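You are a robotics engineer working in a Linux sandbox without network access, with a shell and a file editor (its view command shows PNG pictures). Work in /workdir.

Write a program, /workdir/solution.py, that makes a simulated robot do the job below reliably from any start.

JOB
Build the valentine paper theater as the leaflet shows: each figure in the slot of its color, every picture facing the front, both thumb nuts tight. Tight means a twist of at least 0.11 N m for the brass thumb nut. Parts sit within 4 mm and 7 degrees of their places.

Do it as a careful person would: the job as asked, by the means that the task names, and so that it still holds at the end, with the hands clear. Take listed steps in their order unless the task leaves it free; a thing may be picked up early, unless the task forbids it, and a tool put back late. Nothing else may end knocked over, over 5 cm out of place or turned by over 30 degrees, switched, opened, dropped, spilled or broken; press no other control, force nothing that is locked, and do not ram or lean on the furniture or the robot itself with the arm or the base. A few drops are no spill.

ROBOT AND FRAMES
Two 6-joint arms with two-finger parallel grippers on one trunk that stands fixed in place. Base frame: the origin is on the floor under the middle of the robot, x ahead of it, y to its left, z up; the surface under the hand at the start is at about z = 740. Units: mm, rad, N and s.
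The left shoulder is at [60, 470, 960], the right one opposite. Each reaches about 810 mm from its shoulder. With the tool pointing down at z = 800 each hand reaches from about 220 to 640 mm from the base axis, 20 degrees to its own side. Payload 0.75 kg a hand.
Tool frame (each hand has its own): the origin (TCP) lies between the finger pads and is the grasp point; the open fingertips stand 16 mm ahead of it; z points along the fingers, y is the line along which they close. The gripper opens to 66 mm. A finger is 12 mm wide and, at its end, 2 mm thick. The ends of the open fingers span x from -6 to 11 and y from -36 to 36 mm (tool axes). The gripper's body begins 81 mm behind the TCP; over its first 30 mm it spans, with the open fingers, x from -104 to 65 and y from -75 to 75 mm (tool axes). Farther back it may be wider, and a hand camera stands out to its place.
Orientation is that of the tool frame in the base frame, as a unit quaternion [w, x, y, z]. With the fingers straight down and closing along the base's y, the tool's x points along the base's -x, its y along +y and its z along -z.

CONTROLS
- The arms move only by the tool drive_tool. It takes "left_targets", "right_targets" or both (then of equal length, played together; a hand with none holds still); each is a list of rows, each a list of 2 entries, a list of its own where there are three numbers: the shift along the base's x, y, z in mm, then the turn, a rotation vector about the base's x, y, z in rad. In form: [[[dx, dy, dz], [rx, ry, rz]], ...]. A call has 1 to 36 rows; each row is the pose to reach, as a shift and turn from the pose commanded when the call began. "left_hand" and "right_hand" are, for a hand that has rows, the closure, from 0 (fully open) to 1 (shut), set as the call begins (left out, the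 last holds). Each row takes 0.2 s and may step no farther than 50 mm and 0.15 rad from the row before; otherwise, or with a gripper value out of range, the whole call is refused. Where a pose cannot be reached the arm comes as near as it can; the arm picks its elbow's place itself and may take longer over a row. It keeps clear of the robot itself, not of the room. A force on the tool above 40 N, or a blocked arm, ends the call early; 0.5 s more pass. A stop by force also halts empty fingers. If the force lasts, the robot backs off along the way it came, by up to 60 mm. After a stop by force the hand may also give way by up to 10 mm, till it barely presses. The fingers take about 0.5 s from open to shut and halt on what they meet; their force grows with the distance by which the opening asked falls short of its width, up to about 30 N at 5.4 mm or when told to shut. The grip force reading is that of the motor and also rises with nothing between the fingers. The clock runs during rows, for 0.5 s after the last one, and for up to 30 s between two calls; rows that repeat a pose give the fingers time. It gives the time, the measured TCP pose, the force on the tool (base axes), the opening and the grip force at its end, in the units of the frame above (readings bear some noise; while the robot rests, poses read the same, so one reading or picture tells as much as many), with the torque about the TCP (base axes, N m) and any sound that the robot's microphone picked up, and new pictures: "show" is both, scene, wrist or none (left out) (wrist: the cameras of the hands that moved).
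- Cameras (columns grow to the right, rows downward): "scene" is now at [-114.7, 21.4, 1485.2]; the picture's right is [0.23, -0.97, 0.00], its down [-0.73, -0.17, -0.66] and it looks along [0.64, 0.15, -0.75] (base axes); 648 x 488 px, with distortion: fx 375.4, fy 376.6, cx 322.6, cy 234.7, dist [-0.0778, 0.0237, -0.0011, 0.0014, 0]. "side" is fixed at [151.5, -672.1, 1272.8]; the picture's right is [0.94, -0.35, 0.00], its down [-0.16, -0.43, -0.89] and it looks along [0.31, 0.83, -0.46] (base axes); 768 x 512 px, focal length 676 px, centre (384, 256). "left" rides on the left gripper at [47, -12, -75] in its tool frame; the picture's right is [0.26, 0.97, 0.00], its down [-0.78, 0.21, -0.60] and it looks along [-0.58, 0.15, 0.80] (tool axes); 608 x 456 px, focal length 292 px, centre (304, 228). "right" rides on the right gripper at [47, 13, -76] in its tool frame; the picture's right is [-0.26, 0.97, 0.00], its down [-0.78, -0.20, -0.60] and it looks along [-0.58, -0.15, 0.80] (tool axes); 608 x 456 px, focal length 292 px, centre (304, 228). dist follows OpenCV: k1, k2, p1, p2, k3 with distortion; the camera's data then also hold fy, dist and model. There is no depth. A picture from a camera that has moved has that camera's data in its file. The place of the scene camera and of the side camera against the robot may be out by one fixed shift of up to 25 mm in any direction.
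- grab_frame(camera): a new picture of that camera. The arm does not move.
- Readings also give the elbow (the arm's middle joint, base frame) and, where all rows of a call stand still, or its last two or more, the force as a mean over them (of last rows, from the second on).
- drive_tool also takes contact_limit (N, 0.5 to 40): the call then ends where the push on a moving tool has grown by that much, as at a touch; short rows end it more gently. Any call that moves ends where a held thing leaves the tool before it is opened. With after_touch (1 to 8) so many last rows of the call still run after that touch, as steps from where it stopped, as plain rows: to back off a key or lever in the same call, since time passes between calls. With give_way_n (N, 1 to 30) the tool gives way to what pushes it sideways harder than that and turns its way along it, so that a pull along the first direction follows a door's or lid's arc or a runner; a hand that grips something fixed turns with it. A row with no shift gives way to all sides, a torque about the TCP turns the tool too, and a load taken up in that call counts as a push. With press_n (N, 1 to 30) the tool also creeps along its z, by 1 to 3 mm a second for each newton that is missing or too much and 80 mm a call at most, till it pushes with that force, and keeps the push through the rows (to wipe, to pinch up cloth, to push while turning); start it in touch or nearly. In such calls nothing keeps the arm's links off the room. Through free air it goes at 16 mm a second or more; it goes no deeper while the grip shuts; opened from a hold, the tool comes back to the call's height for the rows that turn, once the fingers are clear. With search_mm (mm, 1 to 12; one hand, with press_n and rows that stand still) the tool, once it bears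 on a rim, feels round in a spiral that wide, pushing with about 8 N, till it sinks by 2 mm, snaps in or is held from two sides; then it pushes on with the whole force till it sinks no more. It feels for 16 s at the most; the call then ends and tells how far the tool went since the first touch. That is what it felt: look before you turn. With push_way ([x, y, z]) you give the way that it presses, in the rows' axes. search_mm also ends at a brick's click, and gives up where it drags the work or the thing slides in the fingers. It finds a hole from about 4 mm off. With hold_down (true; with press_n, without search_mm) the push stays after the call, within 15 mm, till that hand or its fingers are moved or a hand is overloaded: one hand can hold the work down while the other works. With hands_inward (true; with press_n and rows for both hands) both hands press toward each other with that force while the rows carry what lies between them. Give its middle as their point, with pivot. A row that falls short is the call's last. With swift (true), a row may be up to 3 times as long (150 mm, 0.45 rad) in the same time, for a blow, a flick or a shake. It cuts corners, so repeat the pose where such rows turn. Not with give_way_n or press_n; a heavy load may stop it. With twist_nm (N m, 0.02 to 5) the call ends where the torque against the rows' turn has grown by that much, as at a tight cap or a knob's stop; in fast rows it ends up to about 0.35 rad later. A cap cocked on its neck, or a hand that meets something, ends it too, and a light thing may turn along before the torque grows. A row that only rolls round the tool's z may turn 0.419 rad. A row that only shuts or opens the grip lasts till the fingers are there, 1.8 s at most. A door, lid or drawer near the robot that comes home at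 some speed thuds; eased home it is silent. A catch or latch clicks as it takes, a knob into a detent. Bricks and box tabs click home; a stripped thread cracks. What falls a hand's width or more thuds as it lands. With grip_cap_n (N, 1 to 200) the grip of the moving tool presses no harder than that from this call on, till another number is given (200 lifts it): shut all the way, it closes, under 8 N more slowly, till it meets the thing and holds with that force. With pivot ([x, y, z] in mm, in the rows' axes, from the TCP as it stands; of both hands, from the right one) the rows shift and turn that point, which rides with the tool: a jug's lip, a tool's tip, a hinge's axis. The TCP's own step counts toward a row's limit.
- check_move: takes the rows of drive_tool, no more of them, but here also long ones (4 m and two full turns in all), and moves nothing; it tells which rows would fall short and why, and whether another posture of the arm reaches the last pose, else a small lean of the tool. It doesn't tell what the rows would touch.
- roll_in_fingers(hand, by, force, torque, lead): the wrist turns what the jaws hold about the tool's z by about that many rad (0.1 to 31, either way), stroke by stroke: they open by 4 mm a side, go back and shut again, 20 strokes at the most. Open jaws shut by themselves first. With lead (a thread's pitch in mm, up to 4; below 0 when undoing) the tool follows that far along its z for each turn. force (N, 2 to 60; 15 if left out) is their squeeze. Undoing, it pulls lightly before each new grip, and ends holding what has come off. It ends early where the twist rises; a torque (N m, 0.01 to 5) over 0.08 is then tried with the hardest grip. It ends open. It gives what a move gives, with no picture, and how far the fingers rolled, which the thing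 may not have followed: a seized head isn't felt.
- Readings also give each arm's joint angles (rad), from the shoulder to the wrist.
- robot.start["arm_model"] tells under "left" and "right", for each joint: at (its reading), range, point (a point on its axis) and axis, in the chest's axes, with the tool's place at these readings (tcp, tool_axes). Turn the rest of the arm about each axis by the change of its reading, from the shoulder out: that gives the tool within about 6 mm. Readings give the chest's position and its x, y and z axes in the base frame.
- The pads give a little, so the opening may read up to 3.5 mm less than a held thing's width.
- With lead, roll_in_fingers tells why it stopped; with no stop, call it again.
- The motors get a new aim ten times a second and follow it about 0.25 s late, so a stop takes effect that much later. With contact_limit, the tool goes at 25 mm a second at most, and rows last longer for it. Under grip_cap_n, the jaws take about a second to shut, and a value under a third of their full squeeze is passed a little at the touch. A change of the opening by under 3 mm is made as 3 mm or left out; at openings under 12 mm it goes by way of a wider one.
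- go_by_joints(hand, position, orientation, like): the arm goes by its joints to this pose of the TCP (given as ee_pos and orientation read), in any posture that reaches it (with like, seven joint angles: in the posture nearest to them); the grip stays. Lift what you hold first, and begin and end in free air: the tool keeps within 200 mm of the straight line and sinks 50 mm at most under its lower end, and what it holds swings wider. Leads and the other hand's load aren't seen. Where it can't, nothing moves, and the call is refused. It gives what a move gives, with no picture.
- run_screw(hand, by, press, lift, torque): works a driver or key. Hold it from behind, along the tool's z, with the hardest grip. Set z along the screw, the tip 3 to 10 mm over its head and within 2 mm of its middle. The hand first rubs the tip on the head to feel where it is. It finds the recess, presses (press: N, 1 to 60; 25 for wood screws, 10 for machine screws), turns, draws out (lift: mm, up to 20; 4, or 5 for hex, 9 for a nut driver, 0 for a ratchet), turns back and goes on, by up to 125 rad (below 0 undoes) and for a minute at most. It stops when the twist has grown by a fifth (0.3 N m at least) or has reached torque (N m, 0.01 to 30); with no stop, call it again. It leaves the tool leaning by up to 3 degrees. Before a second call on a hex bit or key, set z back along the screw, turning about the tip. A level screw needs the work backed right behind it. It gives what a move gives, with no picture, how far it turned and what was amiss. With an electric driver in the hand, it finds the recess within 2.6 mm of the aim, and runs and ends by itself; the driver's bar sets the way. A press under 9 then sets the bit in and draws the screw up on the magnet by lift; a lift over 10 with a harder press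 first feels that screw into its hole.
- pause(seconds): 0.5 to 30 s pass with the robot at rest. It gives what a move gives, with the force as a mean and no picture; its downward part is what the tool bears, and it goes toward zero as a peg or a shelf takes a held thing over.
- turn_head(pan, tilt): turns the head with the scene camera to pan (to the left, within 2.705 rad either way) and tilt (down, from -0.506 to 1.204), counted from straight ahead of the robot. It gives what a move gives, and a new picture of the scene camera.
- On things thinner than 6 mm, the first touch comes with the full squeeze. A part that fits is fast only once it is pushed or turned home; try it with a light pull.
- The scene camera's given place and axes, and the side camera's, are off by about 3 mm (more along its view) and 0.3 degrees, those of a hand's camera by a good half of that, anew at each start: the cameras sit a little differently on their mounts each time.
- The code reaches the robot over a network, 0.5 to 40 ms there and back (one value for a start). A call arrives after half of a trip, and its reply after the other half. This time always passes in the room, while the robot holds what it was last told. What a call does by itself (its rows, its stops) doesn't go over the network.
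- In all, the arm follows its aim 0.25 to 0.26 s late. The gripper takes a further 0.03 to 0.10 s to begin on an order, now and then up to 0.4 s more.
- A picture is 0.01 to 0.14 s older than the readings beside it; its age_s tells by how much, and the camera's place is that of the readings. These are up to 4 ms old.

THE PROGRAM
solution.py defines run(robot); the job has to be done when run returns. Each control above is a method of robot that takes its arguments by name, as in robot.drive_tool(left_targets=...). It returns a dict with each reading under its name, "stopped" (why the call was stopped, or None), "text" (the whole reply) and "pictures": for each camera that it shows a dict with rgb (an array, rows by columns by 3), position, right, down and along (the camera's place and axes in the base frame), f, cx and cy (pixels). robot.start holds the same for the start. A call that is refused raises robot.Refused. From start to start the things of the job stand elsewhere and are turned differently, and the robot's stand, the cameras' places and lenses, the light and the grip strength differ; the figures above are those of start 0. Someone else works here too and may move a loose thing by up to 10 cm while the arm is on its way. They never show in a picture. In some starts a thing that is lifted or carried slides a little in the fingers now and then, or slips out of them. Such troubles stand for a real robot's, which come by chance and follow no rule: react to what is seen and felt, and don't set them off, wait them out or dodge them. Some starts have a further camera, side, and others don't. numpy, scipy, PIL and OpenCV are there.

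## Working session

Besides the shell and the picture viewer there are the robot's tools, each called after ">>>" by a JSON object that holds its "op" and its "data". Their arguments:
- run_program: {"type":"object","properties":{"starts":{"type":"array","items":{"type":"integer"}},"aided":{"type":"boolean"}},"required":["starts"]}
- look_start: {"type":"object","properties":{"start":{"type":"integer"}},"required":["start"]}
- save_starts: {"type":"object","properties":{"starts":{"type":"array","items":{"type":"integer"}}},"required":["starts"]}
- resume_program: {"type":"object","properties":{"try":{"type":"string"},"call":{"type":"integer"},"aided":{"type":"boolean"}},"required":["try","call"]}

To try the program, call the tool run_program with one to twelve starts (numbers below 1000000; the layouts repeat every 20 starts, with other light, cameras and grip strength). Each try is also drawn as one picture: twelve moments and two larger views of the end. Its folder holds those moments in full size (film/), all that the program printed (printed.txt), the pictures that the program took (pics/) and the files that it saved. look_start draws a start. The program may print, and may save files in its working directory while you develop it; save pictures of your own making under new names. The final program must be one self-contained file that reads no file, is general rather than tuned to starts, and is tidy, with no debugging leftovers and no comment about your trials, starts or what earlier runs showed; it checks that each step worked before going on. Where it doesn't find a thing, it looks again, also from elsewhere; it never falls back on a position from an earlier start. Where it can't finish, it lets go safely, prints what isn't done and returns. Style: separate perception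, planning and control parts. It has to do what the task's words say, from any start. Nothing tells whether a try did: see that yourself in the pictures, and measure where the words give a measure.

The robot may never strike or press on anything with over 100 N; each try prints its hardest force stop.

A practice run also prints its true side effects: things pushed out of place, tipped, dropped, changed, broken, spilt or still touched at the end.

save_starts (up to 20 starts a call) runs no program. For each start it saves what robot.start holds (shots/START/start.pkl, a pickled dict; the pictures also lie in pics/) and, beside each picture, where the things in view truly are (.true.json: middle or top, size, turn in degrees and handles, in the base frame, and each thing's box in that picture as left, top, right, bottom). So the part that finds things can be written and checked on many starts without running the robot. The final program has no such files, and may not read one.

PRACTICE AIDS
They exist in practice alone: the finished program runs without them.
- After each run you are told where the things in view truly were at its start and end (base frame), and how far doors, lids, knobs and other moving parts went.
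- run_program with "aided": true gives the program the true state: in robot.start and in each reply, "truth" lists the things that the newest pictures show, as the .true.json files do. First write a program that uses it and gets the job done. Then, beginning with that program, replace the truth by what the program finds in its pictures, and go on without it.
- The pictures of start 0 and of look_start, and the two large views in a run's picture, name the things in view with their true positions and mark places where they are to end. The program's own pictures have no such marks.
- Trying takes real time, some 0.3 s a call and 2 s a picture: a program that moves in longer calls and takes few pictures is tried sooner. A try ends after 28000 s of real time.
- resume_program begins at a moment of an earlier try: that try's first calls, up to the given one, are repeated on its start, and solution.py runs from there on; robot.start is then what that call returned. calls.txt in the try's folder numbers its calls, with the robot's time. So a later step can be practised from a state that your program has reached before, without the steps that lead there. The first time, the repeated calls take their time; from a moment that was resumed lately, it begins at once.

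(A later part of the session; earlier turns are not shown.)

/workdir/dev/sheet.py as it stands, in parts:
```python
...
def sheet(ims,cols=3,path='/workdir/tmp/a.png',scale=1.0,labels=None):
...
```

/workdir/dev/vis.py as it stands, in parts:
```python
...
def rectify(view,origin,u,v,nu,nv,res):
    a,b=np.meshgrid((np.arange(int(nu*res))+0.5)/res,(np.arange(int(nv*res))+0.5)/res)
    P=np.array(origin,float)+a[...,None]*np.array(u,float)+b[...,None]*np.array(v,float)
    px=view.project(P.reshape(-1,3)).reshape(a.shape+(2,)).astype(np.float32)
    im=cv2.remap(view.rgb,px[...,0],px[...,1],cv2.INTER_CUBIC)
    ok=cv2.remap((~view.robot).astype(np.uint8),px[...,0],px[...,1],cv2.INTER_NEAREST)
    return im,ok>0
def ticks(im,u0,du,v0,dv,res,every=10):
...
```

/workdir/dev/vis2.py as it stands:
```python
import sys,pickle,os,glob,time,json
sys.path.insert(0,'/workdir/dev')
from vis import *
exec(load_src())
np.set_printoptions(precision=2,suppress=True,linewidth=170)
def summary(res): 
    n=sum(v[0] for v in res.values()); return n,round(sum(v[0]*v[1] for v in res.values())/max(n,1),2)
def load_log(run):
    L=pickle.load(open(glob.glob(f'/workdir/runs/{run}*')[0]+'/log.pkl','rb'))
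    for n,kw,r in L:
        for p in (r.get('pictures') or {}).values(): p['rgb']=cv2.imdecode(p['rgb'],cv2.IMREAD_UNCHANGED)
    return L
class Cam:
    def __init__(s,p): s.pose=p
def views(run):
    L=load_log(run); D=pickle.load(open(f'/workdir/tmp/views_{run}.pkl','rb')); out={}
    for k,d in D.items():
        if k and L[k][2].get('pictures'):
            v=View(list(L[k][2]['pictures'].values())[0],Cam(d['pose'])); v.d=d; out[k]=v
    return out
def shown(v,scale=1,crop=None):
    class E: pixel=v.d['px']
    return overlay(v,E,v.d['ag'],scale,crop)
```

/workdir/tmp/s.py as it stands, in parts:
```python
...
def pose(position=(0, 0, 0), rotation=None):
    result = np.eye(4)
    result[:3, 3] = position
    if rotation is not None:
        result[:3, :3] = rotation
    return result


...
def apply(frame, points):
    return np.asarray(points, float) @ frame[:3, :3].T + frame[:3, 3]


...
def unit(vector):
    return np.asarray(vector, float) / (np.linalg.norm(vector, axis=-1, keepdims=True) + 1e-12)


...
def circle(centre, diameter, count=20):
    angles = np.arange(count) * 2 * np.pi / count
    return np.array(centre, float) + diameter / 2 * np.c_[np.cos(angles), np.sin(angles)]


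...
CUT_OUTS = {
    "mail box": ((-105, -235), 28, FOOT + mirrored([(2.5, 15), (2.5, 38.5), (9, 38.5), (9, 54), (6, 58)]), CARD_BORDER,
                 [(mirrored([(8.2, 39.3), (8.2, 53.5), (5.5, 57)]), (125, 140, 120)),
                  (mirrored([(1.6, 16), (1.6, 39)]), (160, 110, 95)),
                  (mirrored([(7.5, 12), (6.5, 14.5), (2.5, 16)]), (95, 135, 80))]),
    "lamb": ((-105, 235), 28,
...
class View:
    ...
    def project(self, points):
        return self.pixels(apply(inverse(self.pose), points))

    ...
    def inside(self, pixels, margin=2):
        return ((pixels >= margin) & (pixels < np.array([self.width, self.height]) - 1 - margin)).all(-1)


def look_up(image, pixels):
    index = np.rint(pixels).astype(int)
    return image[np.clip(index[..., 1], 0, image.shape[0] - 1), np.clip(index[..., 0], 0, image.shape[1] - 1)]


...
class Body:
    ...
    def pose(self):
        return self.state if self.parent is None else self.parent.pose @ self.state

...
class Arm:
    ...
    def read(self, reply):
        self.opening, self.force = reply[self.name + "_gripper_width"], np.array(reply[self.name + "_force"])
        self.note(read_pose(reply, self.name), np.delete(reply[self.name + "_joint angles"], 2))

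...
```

View /workdir/tmp/a.png

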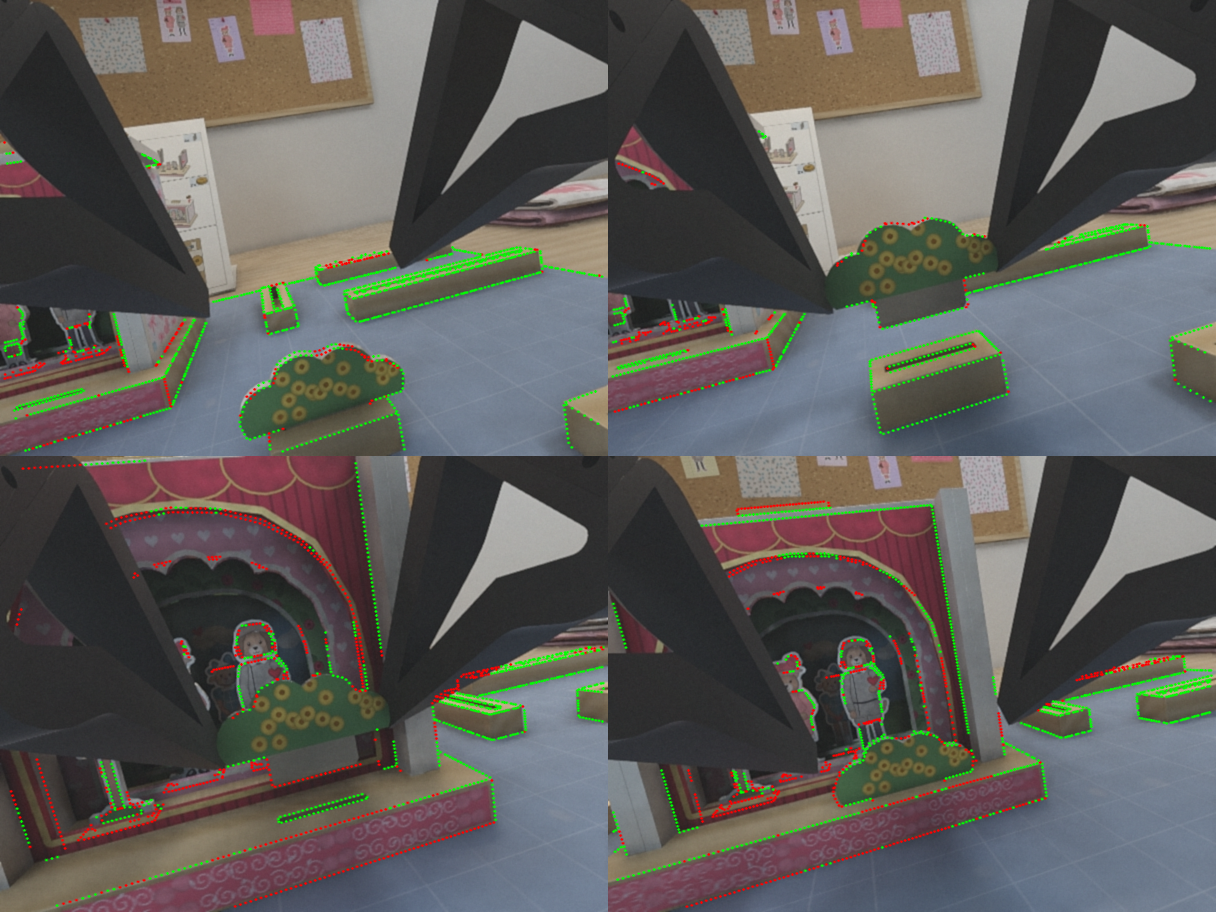

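```bash
cd /workdir; export OMP_NUM_THREADS=1 OPENBLAS_NUM_THREADS=1; rm -f tmp/a.png; cat > tmp/t2.py <<'E'
exec(open('/workdir/dev/vis2.py').read())
def face(v,name,half,top,res,every=10,low=-4):
    P=v.d['bodies'][name]
    im,_=rectify(v,apply(P,(-1.5,half,top)),-P[:3,1],-P[:3,2],2*half,top-low,res)
    im=np.clip(im.astype(float)*1.3,0,255).astype(np.uint8)
    return ticks(im,half,-1,top,-1,res,every)
V=views('015'); 
ims=[face(V[k],n,74,122,4.2) for k,n in((18,'blue flat'),(63,'green flat'),(107,'pink flat'),(150,'red flat'))]
sheet(ims,2)
E
python3 tmp/t2.py
```

```text
(no output)
```

View /workdir/tmp/a.png

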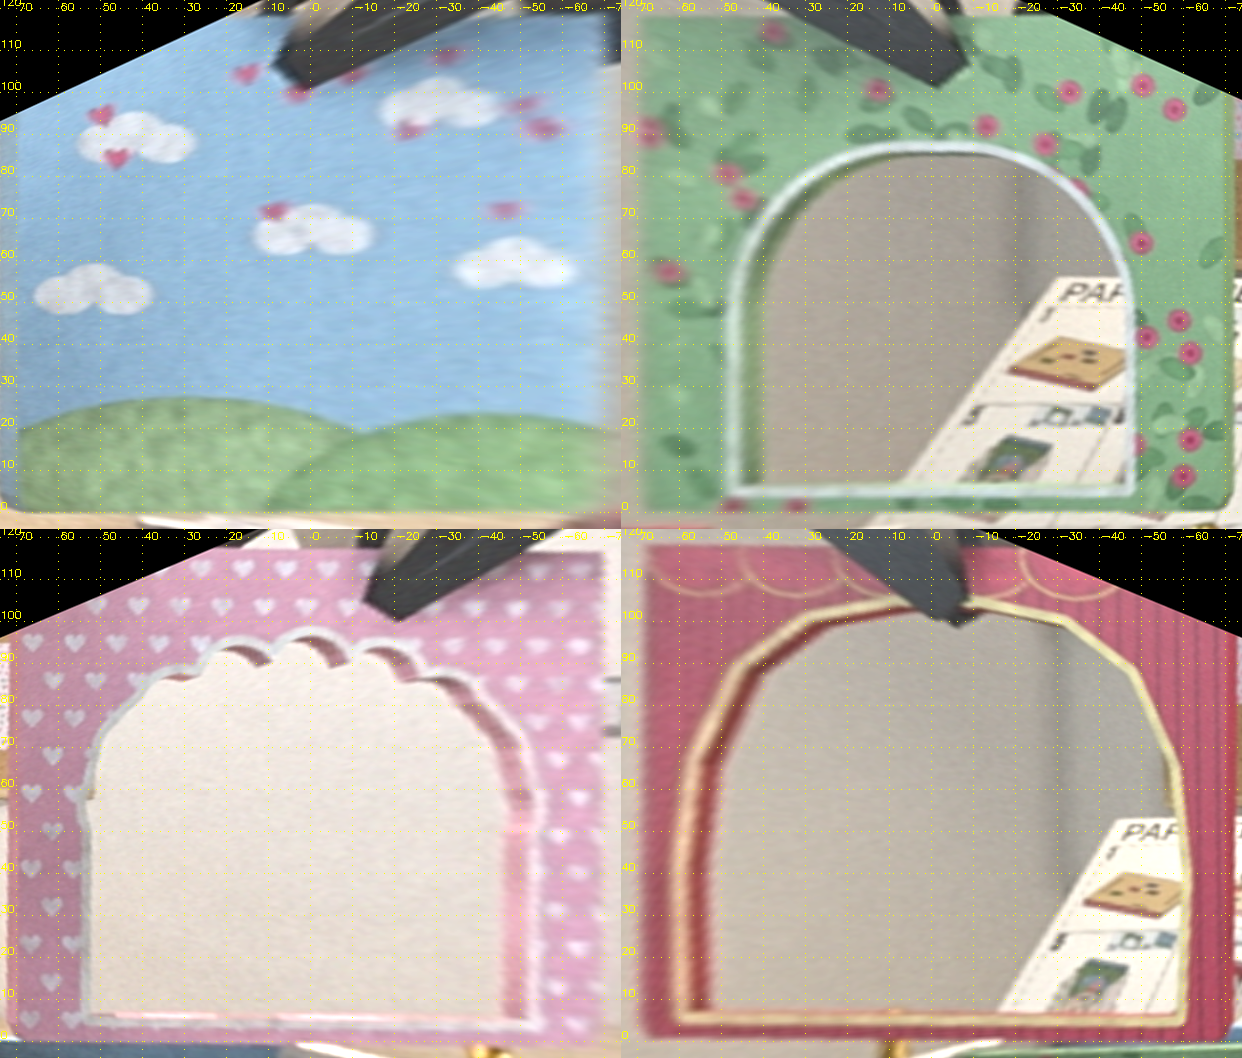

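```bash
cd /workdir; export OMP_NUM_THREADS=1 OPENBLAS_NUM_THREADS=1; rm -f tmp/a.png; cat > tmp/t2.py <<'E'
exec(open('/workdir/dev/vis2.py').read())
def face(v,name,half,top,res,every=10,low=-4,out=None):
    P=v.d['bodies'][name]
    im,_=rectify(v,apply(P,(-1.5,half,top)),-P[:3,1],-P[:3,2],2*half,top-low,res)
    im=ticks(np.clip(im.astype(float)*1.3,0,255).astype(np.uint8),half,-1,top,-1,res,every)
    if name in CUT_OUTS:
        for y,z in CUT_OUTS[name][2]: cv2.circle(im,(int((half-y)*res),int((top-z)*res)),1,(255,0,0),-1)
    return im
V=views('021'); U=views('012'); W=views('016')
def best(V,name,n=1):
    def sc(k):
        v=V[k]; P=v.d['bodies'][name]; d=v.pose[:3,3]-apply(P,(0,0,10))
        return (-unit(d)@P[:3,0])/np.linalg.norm(d)*(v.inside(v.project(apply(P,(0,0,5)))))*(not look_up(v.robot,v.project(apply(P,(0,0,5)))))*(P[2,3]>(905 if name=='heart' else 768))
    return max(V,key=sc)
top=np.hstack([face(V[9],'bush',34,38,10,5),face(V[best(V,'heart')],'heart',30,66,6,5)])
row=np.hstack([face(U[best(U,n)],n,16,84,4.5) for n in('mail box','lamb','bear','puppy')])
def tops(v):
    im,_=rectify(v,(-60,60,756),(0,-1,0),(-1,0,0),120,88,4.5); return ticks(im,60,-1,-60,-1,4.5)
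ks=sorted(W,key=lambda k:np.linalg.norm(W[k].pose[:3,3]-(-100,0,756))+1000*(not(W[k].inside(W[k].project(np.array([(-100,37,756),(-100,-37,756)]))).all() and not look_up(W[k].robot,W[k].project(np.array([(-100,37,756),(-100,-37,756)]))).any()))+1000*(W[k].d['bodies']['roof'][2,3]<800))
row=np.hstack([row,tops(W[ks[0]])]); print(ks[:3])
sheet([top,row],1)
E
python3 tmp/t2.py
```

```text
[9, 11, 13]
```

View /workdir/tmp/a.png

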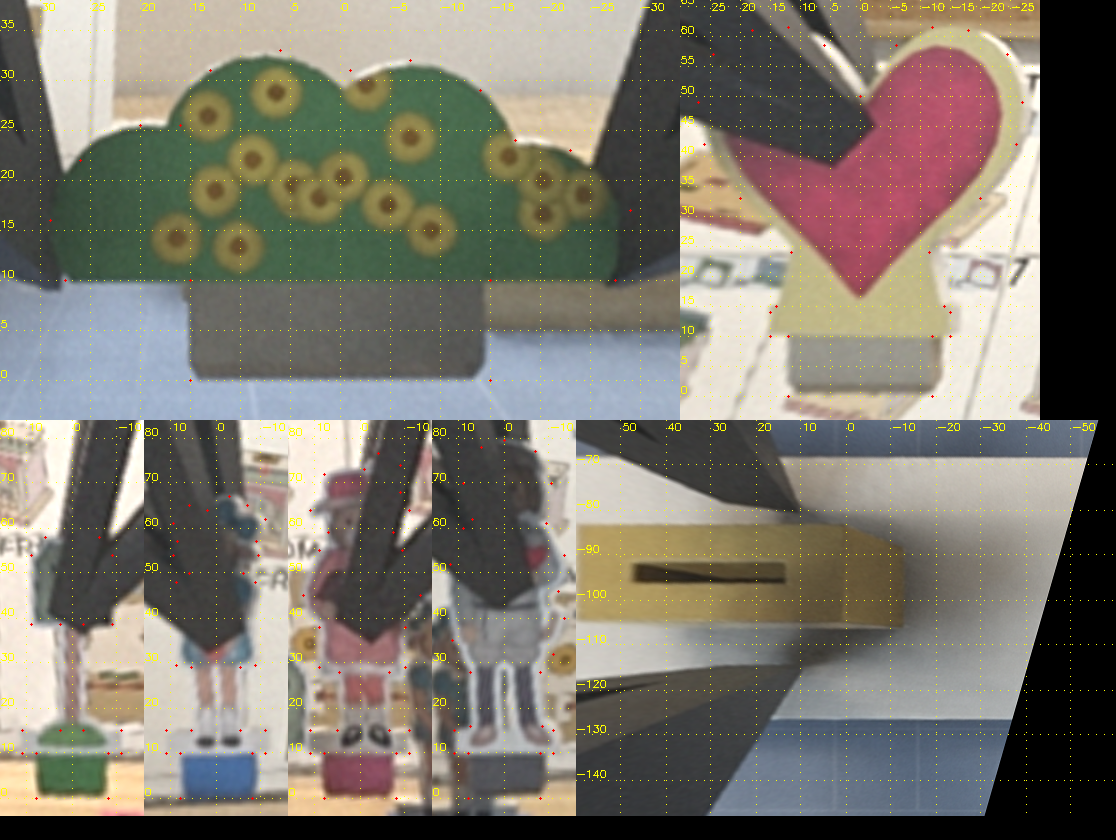

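```bash
cd /workdir; ls; wc -l src/*.py dev/*.py; cat dev/build.sh
```

```text
__pycache__
dev
pics
runs
shots
solution.py
src
start0
tmp
   91 src/a_math.py
   80 src/b_shape.py
  159 src/c_kit.py
  210 src/d_vision.py
  118 src/e_belief.py
  126 src/f_arm.py
   85 src/g_world.py
  150 src/h_plan.py
  139 src/i_hand.py
    9 dev/e10.py
    5 dev/e11.py
   24 dev/e12.py
   19 dev/e13.py
    9 dev/e14.py
   25 dev/e15.py
   17 dev/e2.py
   34 dev/e3.py
   21 dev/e4.py
   30 dev/e5.py
   19 dev/e6.py
   14 dev/e7.py
   38 dev/e8.py
   46 dev/e9.py
   27 dev/kin.py
   64 dev/proto.py
   67 dev/rec.py
   23 dev/replay.py
   14 dev/sheet.py
    8 dev/views.py
   35 dev/vis.py
   23 dev/vis2.py
   33 dev/xp.py
 1762 total
#!/bin/bash
cd /workdir; cat src/*.py "$@" dev/rec.py > solution.py; python3 -m py_compile solution.py && echo built
```

```bash
cd /workdir; cat src/a_math.py src/b_shape.py src/c_kit.py
```

```text
import numpy as np
import cv2
from scipy.spatial import cKDTree
from scipy.spatial.transform import Rotation


# ============================================================================
# Poses: 4 x 4 matrices, lengths in mm
# ============================================================================

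EX, EY, EZ = np.eye(3)
DEG = np.pi / 180


def crossing(vector):
    x, y, z = vector
    return np.array([[0.0, -z, y], [z, 0.0, -x], [-y, x, 0.0]])


def turn(vector):
    angle = np.sqrt(np.dot(vector, vector)) + 1e-15
    across = crossing(vector) / angle
    return np.eye(3) + np.sin(angle) * across + (1 - np.cos(angle)) * across @ across


def turn_vector(matrix):
    return Rotation.from_matrix(matrix[:3, :3]).as_rotvec()


def pose(position=(0, 0, 0), rotation=None):
    result = np.eye(4)
    result[:3, 3] = position
    if rotation is not None:
        result[:3, :3] = rotation
    return result


def inverse(frame):
    return pose(-frame[:3, :3].T @ frame[:3, 3], frame[:3, :3].T)


def apply(frame, points):
    return np.asarray(points, float) @ frame[:3, :3].T + frame[:3, 3]


def step(six):
    """The pose for a shift (first three) and a rotation vector (last three)."""
    return pose(six[:3], turn(six[3:]))


def as_six(frame):
    return np.r_[frame[:3, 3], turn_vector(frame)]


def adjoint(frame):
    """Takes a small step given in `frame` to the same motion given outside it."""
    rotation = frame[:3, :3]
    return np.block([[rotation, crossing(frame[:3, 3]) @ rotation], [np.zeros((3, 3)), rotation]])


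def shifted(frame, shift):
    return pose(shift) @ frame


def turned(frame, vector, about=None):
    about = frame[:3, 3] if about is None else np.asarray(about, float)
    return pose(about, turn(vector)) @ pose(-about) @ frame


def between(start, end, part):
    return pose(start[:3, 3] + part * (end[:3, 3] - start[:3, 3]),
                turn(part * turn_vector(end @ inverse(start))) @ start[:3, :3])


def apart(one, other):
    """The distance and the angle between two poses."""
    return np.linalg.norm(one[:3, 3] - other[:3, 3]), np.linalg.norm(turn_vector(inverse(one) @ other))


def unit(vector):
    return np.asarray(vector, float) / (np.linalg.norm(vector, axis=-1, keepdims=True) + 1e-12)


def heading(frame):
    return np.arctan2(frame[1, 0], frame[0, 0])


def wrapped(angle, period=2 * np.pi):
    return (angle + period / 2) % period - period / 2


# ============================================================================
# Shapes: flat coloured faces with sample points along their outlines
# ============================================================================

class Shape:
    SPACING = 1.5

    def __init__(self):
        self.faces = []
        self.samples = []
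        self.boxes = []

    def face(self, corners, colour, layer=0, edges=True):
        """Add a face, its corners counter-clockwise from outside. Higher layers are painted on top."""
        corners = np.asarray(corners, float)
        following = np.roll(corners, -1, 0)
        normal = unit(np.cross(corners, following).sum(0))
        for k, (a, b) in enumerate(zip(corners, following)):
            length = np.linalg.norm(b - a)
            if length < 0.5 or not (edges[k] if isinstance(edges, list) else edges):
                continue
            count = max(1, int(length / self.SPACING))
            points = a + (np.arange(count)[:, None] + 0.5) / count * (b - a)
            rest = np.r_[np.cross(normal, (b - a) / length), (b - a) / length, len(self.faces)]
            self.samples.append(np.c_[points, np.tile(rest, (count, 1))])
        self.faces.append((corners, normal, np.array(colour, float), layer))
        return self

    def prism(self, outline, axis, low, high, sides, low_colour=None, high_colour=None, smooth=False, solid=True):
        """Add an outline, given in the two axes that follow `axis`, drawn out from low to high."""
        outline = counter_clockwise(outline)
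        lower, upper = lift(outline, axis, low), lift(outline, axis, high)
        self.face(upper, sides if high_colour is None else high_colour)
        self.face(lower[::-1], sides if low_colour is None else low_colour)
        for k in range(len(outline)):
            n = (k + 1) % len(outline)
            self.face([lower[k], lower[n], upper[n], upper[k]], sides, edges=[True, not smooth] * 2)
        if solid:
            self.boxes.append((lower.min(0), upper.max(0)))
        return self

    def box(self, centre, size, low, high, sides, top=None):
        return self.prism(rectangle(centre, size), 2, low, high, sides, None, top)

    def paint(self, outline, level, colour, layer=1, axis=2, facing=1):
        return self.face(lift(counter_clockwise(outline)[::facing], axis, level), colour, layer)

    def finish(self):
        self.samples = np.concatenate(self.samples + [np.zeros((0, 10))])
        self.corners = np.concatenate([face[0] for face in self.faces])
        self.starts = np.cumsum([0] + [len(face[0]) for face in self.faces])
        self.normals = np.array([face[1] for face in self.faces])
        self.colours = np.array([face[2] for face in self.faces])
        self.boxes = np.array(self.boxes, float).reshape(-1, 2, 3)
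        return self


def counter_clockwise(outline):
    outline = np.asarray(outline, float)
    following = np.roll(outline, -1, 0)
    return outline if (outline[:, 0] * following[:, 1] - outline[:, 1] * following[:, 0]).sum() > 0 else outline[::-1]


def lift(outline, axis, level):
    return np.roll(np.c_[outline, np.full(len(outline), float(level))], axis + 1, 1)


def rectangle(centre, size):
    return np.array(centre, float) + np.array([[-1, -1], [1, -1], [1, 1], [-1, 1]]) * np.array(size) / 2


def circle(centre, diameter, count=20):
    angles = np.arange(count) * 2 * np.pi / count
    return np.array(centre, float) + diameter / 2 * np.c_[np.cos(angles), np.sin(angles)]


def mirrored(half):
    return list(half) + [(-y, z) for y, z in half[::-1] if y != 0]


# ============================================================================
# The kit: what its parts look like, where the board holds them and where the
# leaflet puts them. The world frame is the board's: x away from the robot,
# y to its left, z the height over the floor.
# ============================================================================

TABLE_TOP, BOARD_TOP, STAGE_TOP = 740.0, 748.0, 764.0
BOARD_SIZE, STAGE_SIZE, ROOF_SIZE = (320, 720), (116, 172), (52, 172)
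STAGE_HOME = (41, 0, STAGE_TOP)
CARD, TAB = 3.0, 10.0
FLAT_WIDTH, FLAT_HEIGHT = 139.0, 118.0
WALL_MIDDLE, WALL_APART, WALL_HEIGHT, WALL_TAB = 4.0, 71.0, 119.0, 12.0
STUD_APART, STUD_HEIGHT = 73.5, 18.0
ROOF_PLATE, ROOF_HEIGHT = 8.0, 20.0
NUT_WIDTH, NUT_HEIGHT = 25.0, 12.0

WHITE, DARK, BRASS = (200, 190, 183), (62, 45, 28), (190, 140, 45)
WOOD, WOOD_SIDE, MAT, TABLE = (195, 158, 110), (165, 128, 88), (110, 125, 160), (170, 135, 100)
CARD_BACK, CARD_BORDER = (140, 110, 85), (215, 210, 215)

FOOT = [(-11, 15), (-11, 10), (-8, 10), (-8, 0), (8, 0), (8, 10), (11, 10), (11, 15)]
HEART = [(0, 50), (6, 58.5), (12, 61.5), (18, 61), (24.5, 57), (27, 49), (26, 42), (20, 33), (11.5, 24), (14, 15),
         (15, 14), (15, 10), (12, 10), (12, 0)]

# name: (stand, stand's length, outline, colour of the face, coloured areas)
CUT_OUTS = {
    "mail box": ((-105, -235), 28, FOOT + mirrored([(2.5, 15), (2.5, 38.5), (9, 38.5), (9, 54), (6, 58)]), CARD_BORDER,
                 [(mirrored([(8.2, 39.3), (8.2, 53.5), (5.5, 57)]), (125, 140, 120)),
                  (mirrored([(1.6, 16), (1.6, 39)]), (160, 110, 95)),
                  (mirrored([(7.5, 12), (6.5, 14.5), (2.5, 16)]), (95, 135, 80))]),
    "lamb": ((-105, 235), 28,
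             FOOT + [(5.5, 15), (5.5, 29), (8.8, 29.5), (8.8, 48), (6, 50), (9.5, 54), (8.5, 57), (9.5, 61), (6, 65),
                     (2, 64), (-3, 67), (-7, 65), (-11, 62), (-9, 57), (-9.5, 54), (-6, 50), (-8.8, 48), (-8.8, 29.5),
                     (-5.5, 29), (-5.5, 15)], CARD_BORDER,
             [(mirrored([(8, 30.5), (7, 41), (8.3, 46), (4.5, 49.3)]), (95, 130, 160)),
              (mirrored([(4.3, 19.5), (4.3, 30)]), (170, 135, 120)),
              (mirrored([(3, 49.8), (8.3, 54), (6, 59)]), (180, 150, 135))]),
    "bear": ((-70, -310), 28,
             FOOT + [(5, 15), (4.5, 28), (9, 29), (9, 38), (12.5, 45), (9, 55), (7, 59), (11, 64), (8, 72), (-1, 73),
                     (-4, 76.5), (-9, 74), (-9, 68), (-11, 64), (-7.5, 59), (-9.5, 55), (-13.5, 45), (-10, 38),
                     (-10, 29), (-6.5, 28), (-6.5, 15)], CARD_BORDER,
             [([(7.5, 30), (7.5, 39), (11.3, 45), (7.5, 55), (-8, 55), (-12, 45), (-8.5, 39), (-8.5, 30)], (205, 125, 150)),
              (rectangle((-1, 24), (8, 7)), (190, 95, 110)),
              ([(7, 66), (7, 71), (-2, 72), (-5, 75), (-8.5, 73), (-7.5, 66)], (190, 80, 110))]),
    "puppy": ((-70, 310), 28,
              FOOT + [(7.5, 16), (7.5, 28), (11.5, 35), (12, 52), (9, 60), (7, 62), (9, 70), (5, 78), (0, 79.5), (-7, 77),
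                      (-10.5, 70), (-9.5, 61), (-13.5, 54), (-12, 46), (-13.5, 40), (-11, 32), (-8, 28), (-8.5, 16)],
              CARD_BORDER,
              [([(6.5, 29.5), (10.5, 36), (10.7, 52), (8, 59.5), (-8, 60), (-12.3, 53), (-9, 45), (-8.5, 30)], (135, 130, 135)),
               (rectangle((-0.5, 21), (13, 16)), (70, 62, 72)),
               ([(6, 62), (7.5, 70), (4, 77), (-6, 76.5), (-9.3, 69), (-8, 62)], (125, 105, 100))]),
    "heart": ((-70, 155), 36, mirrored(HEART), (175, 150, 95),
              [(mirrored([(0, 48.5), (7, 56), (14, 58.5), (21, 56), (24, 49), (23.5, 44), (18, 36), (0, 16)]), (160, 50, 70))]),
    "bush": ((-70, -155), 42,
             [(-15, 10), (-15, 0), (15, 0), (15, 10), (27.5, 10), (29, 16), (26, 22), (20, 25.5), (16, 25.5), (13, 31),
              (6, 33), (-1, 31), (-7, 32), (-14, 29), (-17.5, 24), (-23, 23), (-29, 17), (-27.5, 10)], (90, 135, 85), []),
}

# name: (place on the stage, colour round the slot)
FIGURE_SLOTS = {"mail box": ((-20, 43), (85, 145, 80)), "lamb": ((28, -2), (90, 130, 190)),
                "bear": ((4, 20), (210, 110, 150)), "puppy": ((4, -20), (110, 98, 98))}
BUSH_SLOT = (-48, -30)

# name: (stand, groove in the walls, colour, half width and height of the arch)
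FLATS = {"blue flat": ((130, -272), 36, (120, 160, 205), None), "green flat": ((30, 272), 12, (105, 140, 95), (46, 87)),
         "pink flat": ((30, -272), -12, (215, 145, 180), (52, 96)), "red flat": ((130, 272), -36, (160, 55, 65), (58, 104))}
WALL_STAND = (75, 148)
BATTEN = (-100, 37)


def table_shape():
    shape = Shape().face(lift(rectangle((100, 0), (700, 1500)), 2, TABLE_TOP), TABLE, edges=False)
    shape.boxes.append(((-250, -750, 700), (450, 750, TABLE_TOP)))
    return shape.finish()


def board_shape():
    shape = Shape().box((0, 0), BOARD_SIZE, TABLE_TOP, BOARD_TOP, WOOD_SIDE, WOOD)
    shape.paint(rectangle((0, 0), np.subtract(BOARD_SIZE, 2)), BOARD_TOP, MAT)
    stands = [(stand, (19, length), 761.7, (3.6, length - 11.4)) for stand, length, *_ in CUT_OUTS.values()]
    stands += [(stand, (19, 150.6), 764.7, (3.8, 139.6)) for stand, *_ in FLATS.values()]
    for side in (1, -1):
        stands.append((np.multiply(WALL_STAND, (1, side)), (72, 22), 762.8, (60.6, 6.5)))
        shape.box(np.multiply(BATTEN, (1, side)), (40, 8), BOARD_TOP, BOARD_TOP + 8, WOOD_SIDE, WOOD)
    for centre, size, top, slot in stands:
        shape.box(centre, size, BOARD_TOP, top, WOOD_SIDE, WOOD).paint(rectangle(centre, slot), top, DARK)
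    return shape.finish()


def stage_shape():
    """Its origin is the middle of its top."""
    shape = Shape().box((0, 0), STAGE_SIZE, BOARD_TOP - STAGE_TOP, 0, (150, 110, 70), (200, 165, 115))
    shape.paint(rectangle((0, -8), (STAGE_SIZE[1], 16)), -STAGE_SIZE[0] / 2, (200, 85, 115), axis=0, facing=-1)
    for centre, colour in FIGURE_SLOTS.values():
        shape.paint(rectangle(centre, (13, 26)), 0, colour).paint(rectangle(centre, (3.4, 16.5)), 0, DARK, 2)
    for side in (1, -1):
        shape.paint(rectangle((WALL_MIDDLE, side * WALL_APART), (60.5, 6.4)), 0, DARK)
    return shape.paint(rectangle(BUSH_SLOT, (3.4, 30.6)), 0, DARK).finish()


def cut_out_shape(outline, colour, areas):
    """Its origin is the middle of its tab's end; the picture faces -x."""
    shape = Shape().prism(outline, 0, -CARD / 2, CARD / 2, WHITE, colour, CARD_BACK, smooth=True)
    for area, area_colour in areas:
        shape.paint(area, -CARD / 2, area_colour, axis=0, facing=-1)
    return shape.finish()


def flat_shape(colour, arch):
    """Its origin is the middle of its lower edge; the picture faces -x."""
    half = [(0, FLAT_HEIGHT), (FLAT_WIDTH / 2, FLAT_HEIGHT), (FLAT_WIDTH / 2, 0)]
    if arch:
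        width, height = arch
        half += [(width, 0)] + [(width * np.cos(a), 55 + (height - 55) * np.sin(a)) for a in np.arange(6) * 15 * DEG]
        half += [(0, height)]
    return Shape().prism(mirrored(half), 0, -CARD / 2, CARD / 2, np.multiply(colour, 1.05), colour, CARD_BACK, True).finish()


def wall_shape():
    """Its origin is the middle of its lower face, the tab hangs below; the grooves face -y."""
    outline = [(48, 6), (-48, 6), (-48, -6)]
    for x in (-36, -12, 12, 36):
        outline += [(x - 1.8, -6), (x - 1.8, -1), (x + 1.8, -1), (x + 1.8, -6)]
    shape = Shape().prism(outline + [(48, -6)], 2, 0, WALL_HEIGHT, WHITE)
    for k, (corners, normal, _, layer) in enumerate(shape.faces):
        if corners[:, 1].max() == -1:
            shape.faces[k] = (corners, normal, np.array([100.0, 92.0, 88.0]), layer)
    shape.box((0, 0), (60, 6), -WALL_TAB, 0, WHITE)
    stud = circle((0, STUD_APART - WALL_APART), 5, 10)
    return shape.prism(stud, 2, WALL_HEIGHT, WALL_HEIGHT + STUD_HEIGHT, BRASS, smooth=True).finish()


def roof_shape():
    """Its origin is the middle of its lower face."""
    shape = Shape().box((0, 0), ROOF_SIZE, 0, ROOF_PLATE, WHITE)
    shape.box((0, 0), (16, 44), ROOF_PLATE, ROOF_HEIGHT, (185, 150, 70), (190, 155, 80))
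    for side in (1, -1):
        shape.paint(circle((0, side * STUD_APART), 8, 12), ROOF_PLATE, (90, 85, 85))
    return shape.paint(rectangle((0, 0), (3.5, 24.6)), ROOF_HEIGHT, DARK).finish()


def nut_shape():
    """Its origin is the middle of its lower face."""
    shape = Shape().prism(circle((0, 0), NUT_WIDTH, 20), 2, 0, NUT_HEIGHT, (150, 110, 40), None, BRASS, smooth=True)
    return shape.paint(circle((0, 0), 6, 10), NUT_HEIGHT, (60, 45, 25)).finish()


def finger_shape(side):
    """The end of one finger with the jaws shut, in the tool frame."""
    tip = np.array([(-1.53, 0, 16.73), (8.63, 0, 16.73), (8.28, 2.17, 16.73), (-3.01, 2.17, 16.73)])
    base = np.array([(-15.23, 3.71, -22), (-0.3, 3.71, -22), (16.18, 18.67, -22), (-15.23, 18.67, -22)])
    tip, base = ((corners * (1, side, 1))[::side] for corners in (tip, base))
    shape = Shape().face(tip, (30, 30, 30))
    for k in range(4):
        n = (k + 1) % 4
        shape.face([base[k], base[n], tip[n], tip[k]], (30, 30, 30), edges=[False, True, True, True])
    return shape.finish()
```

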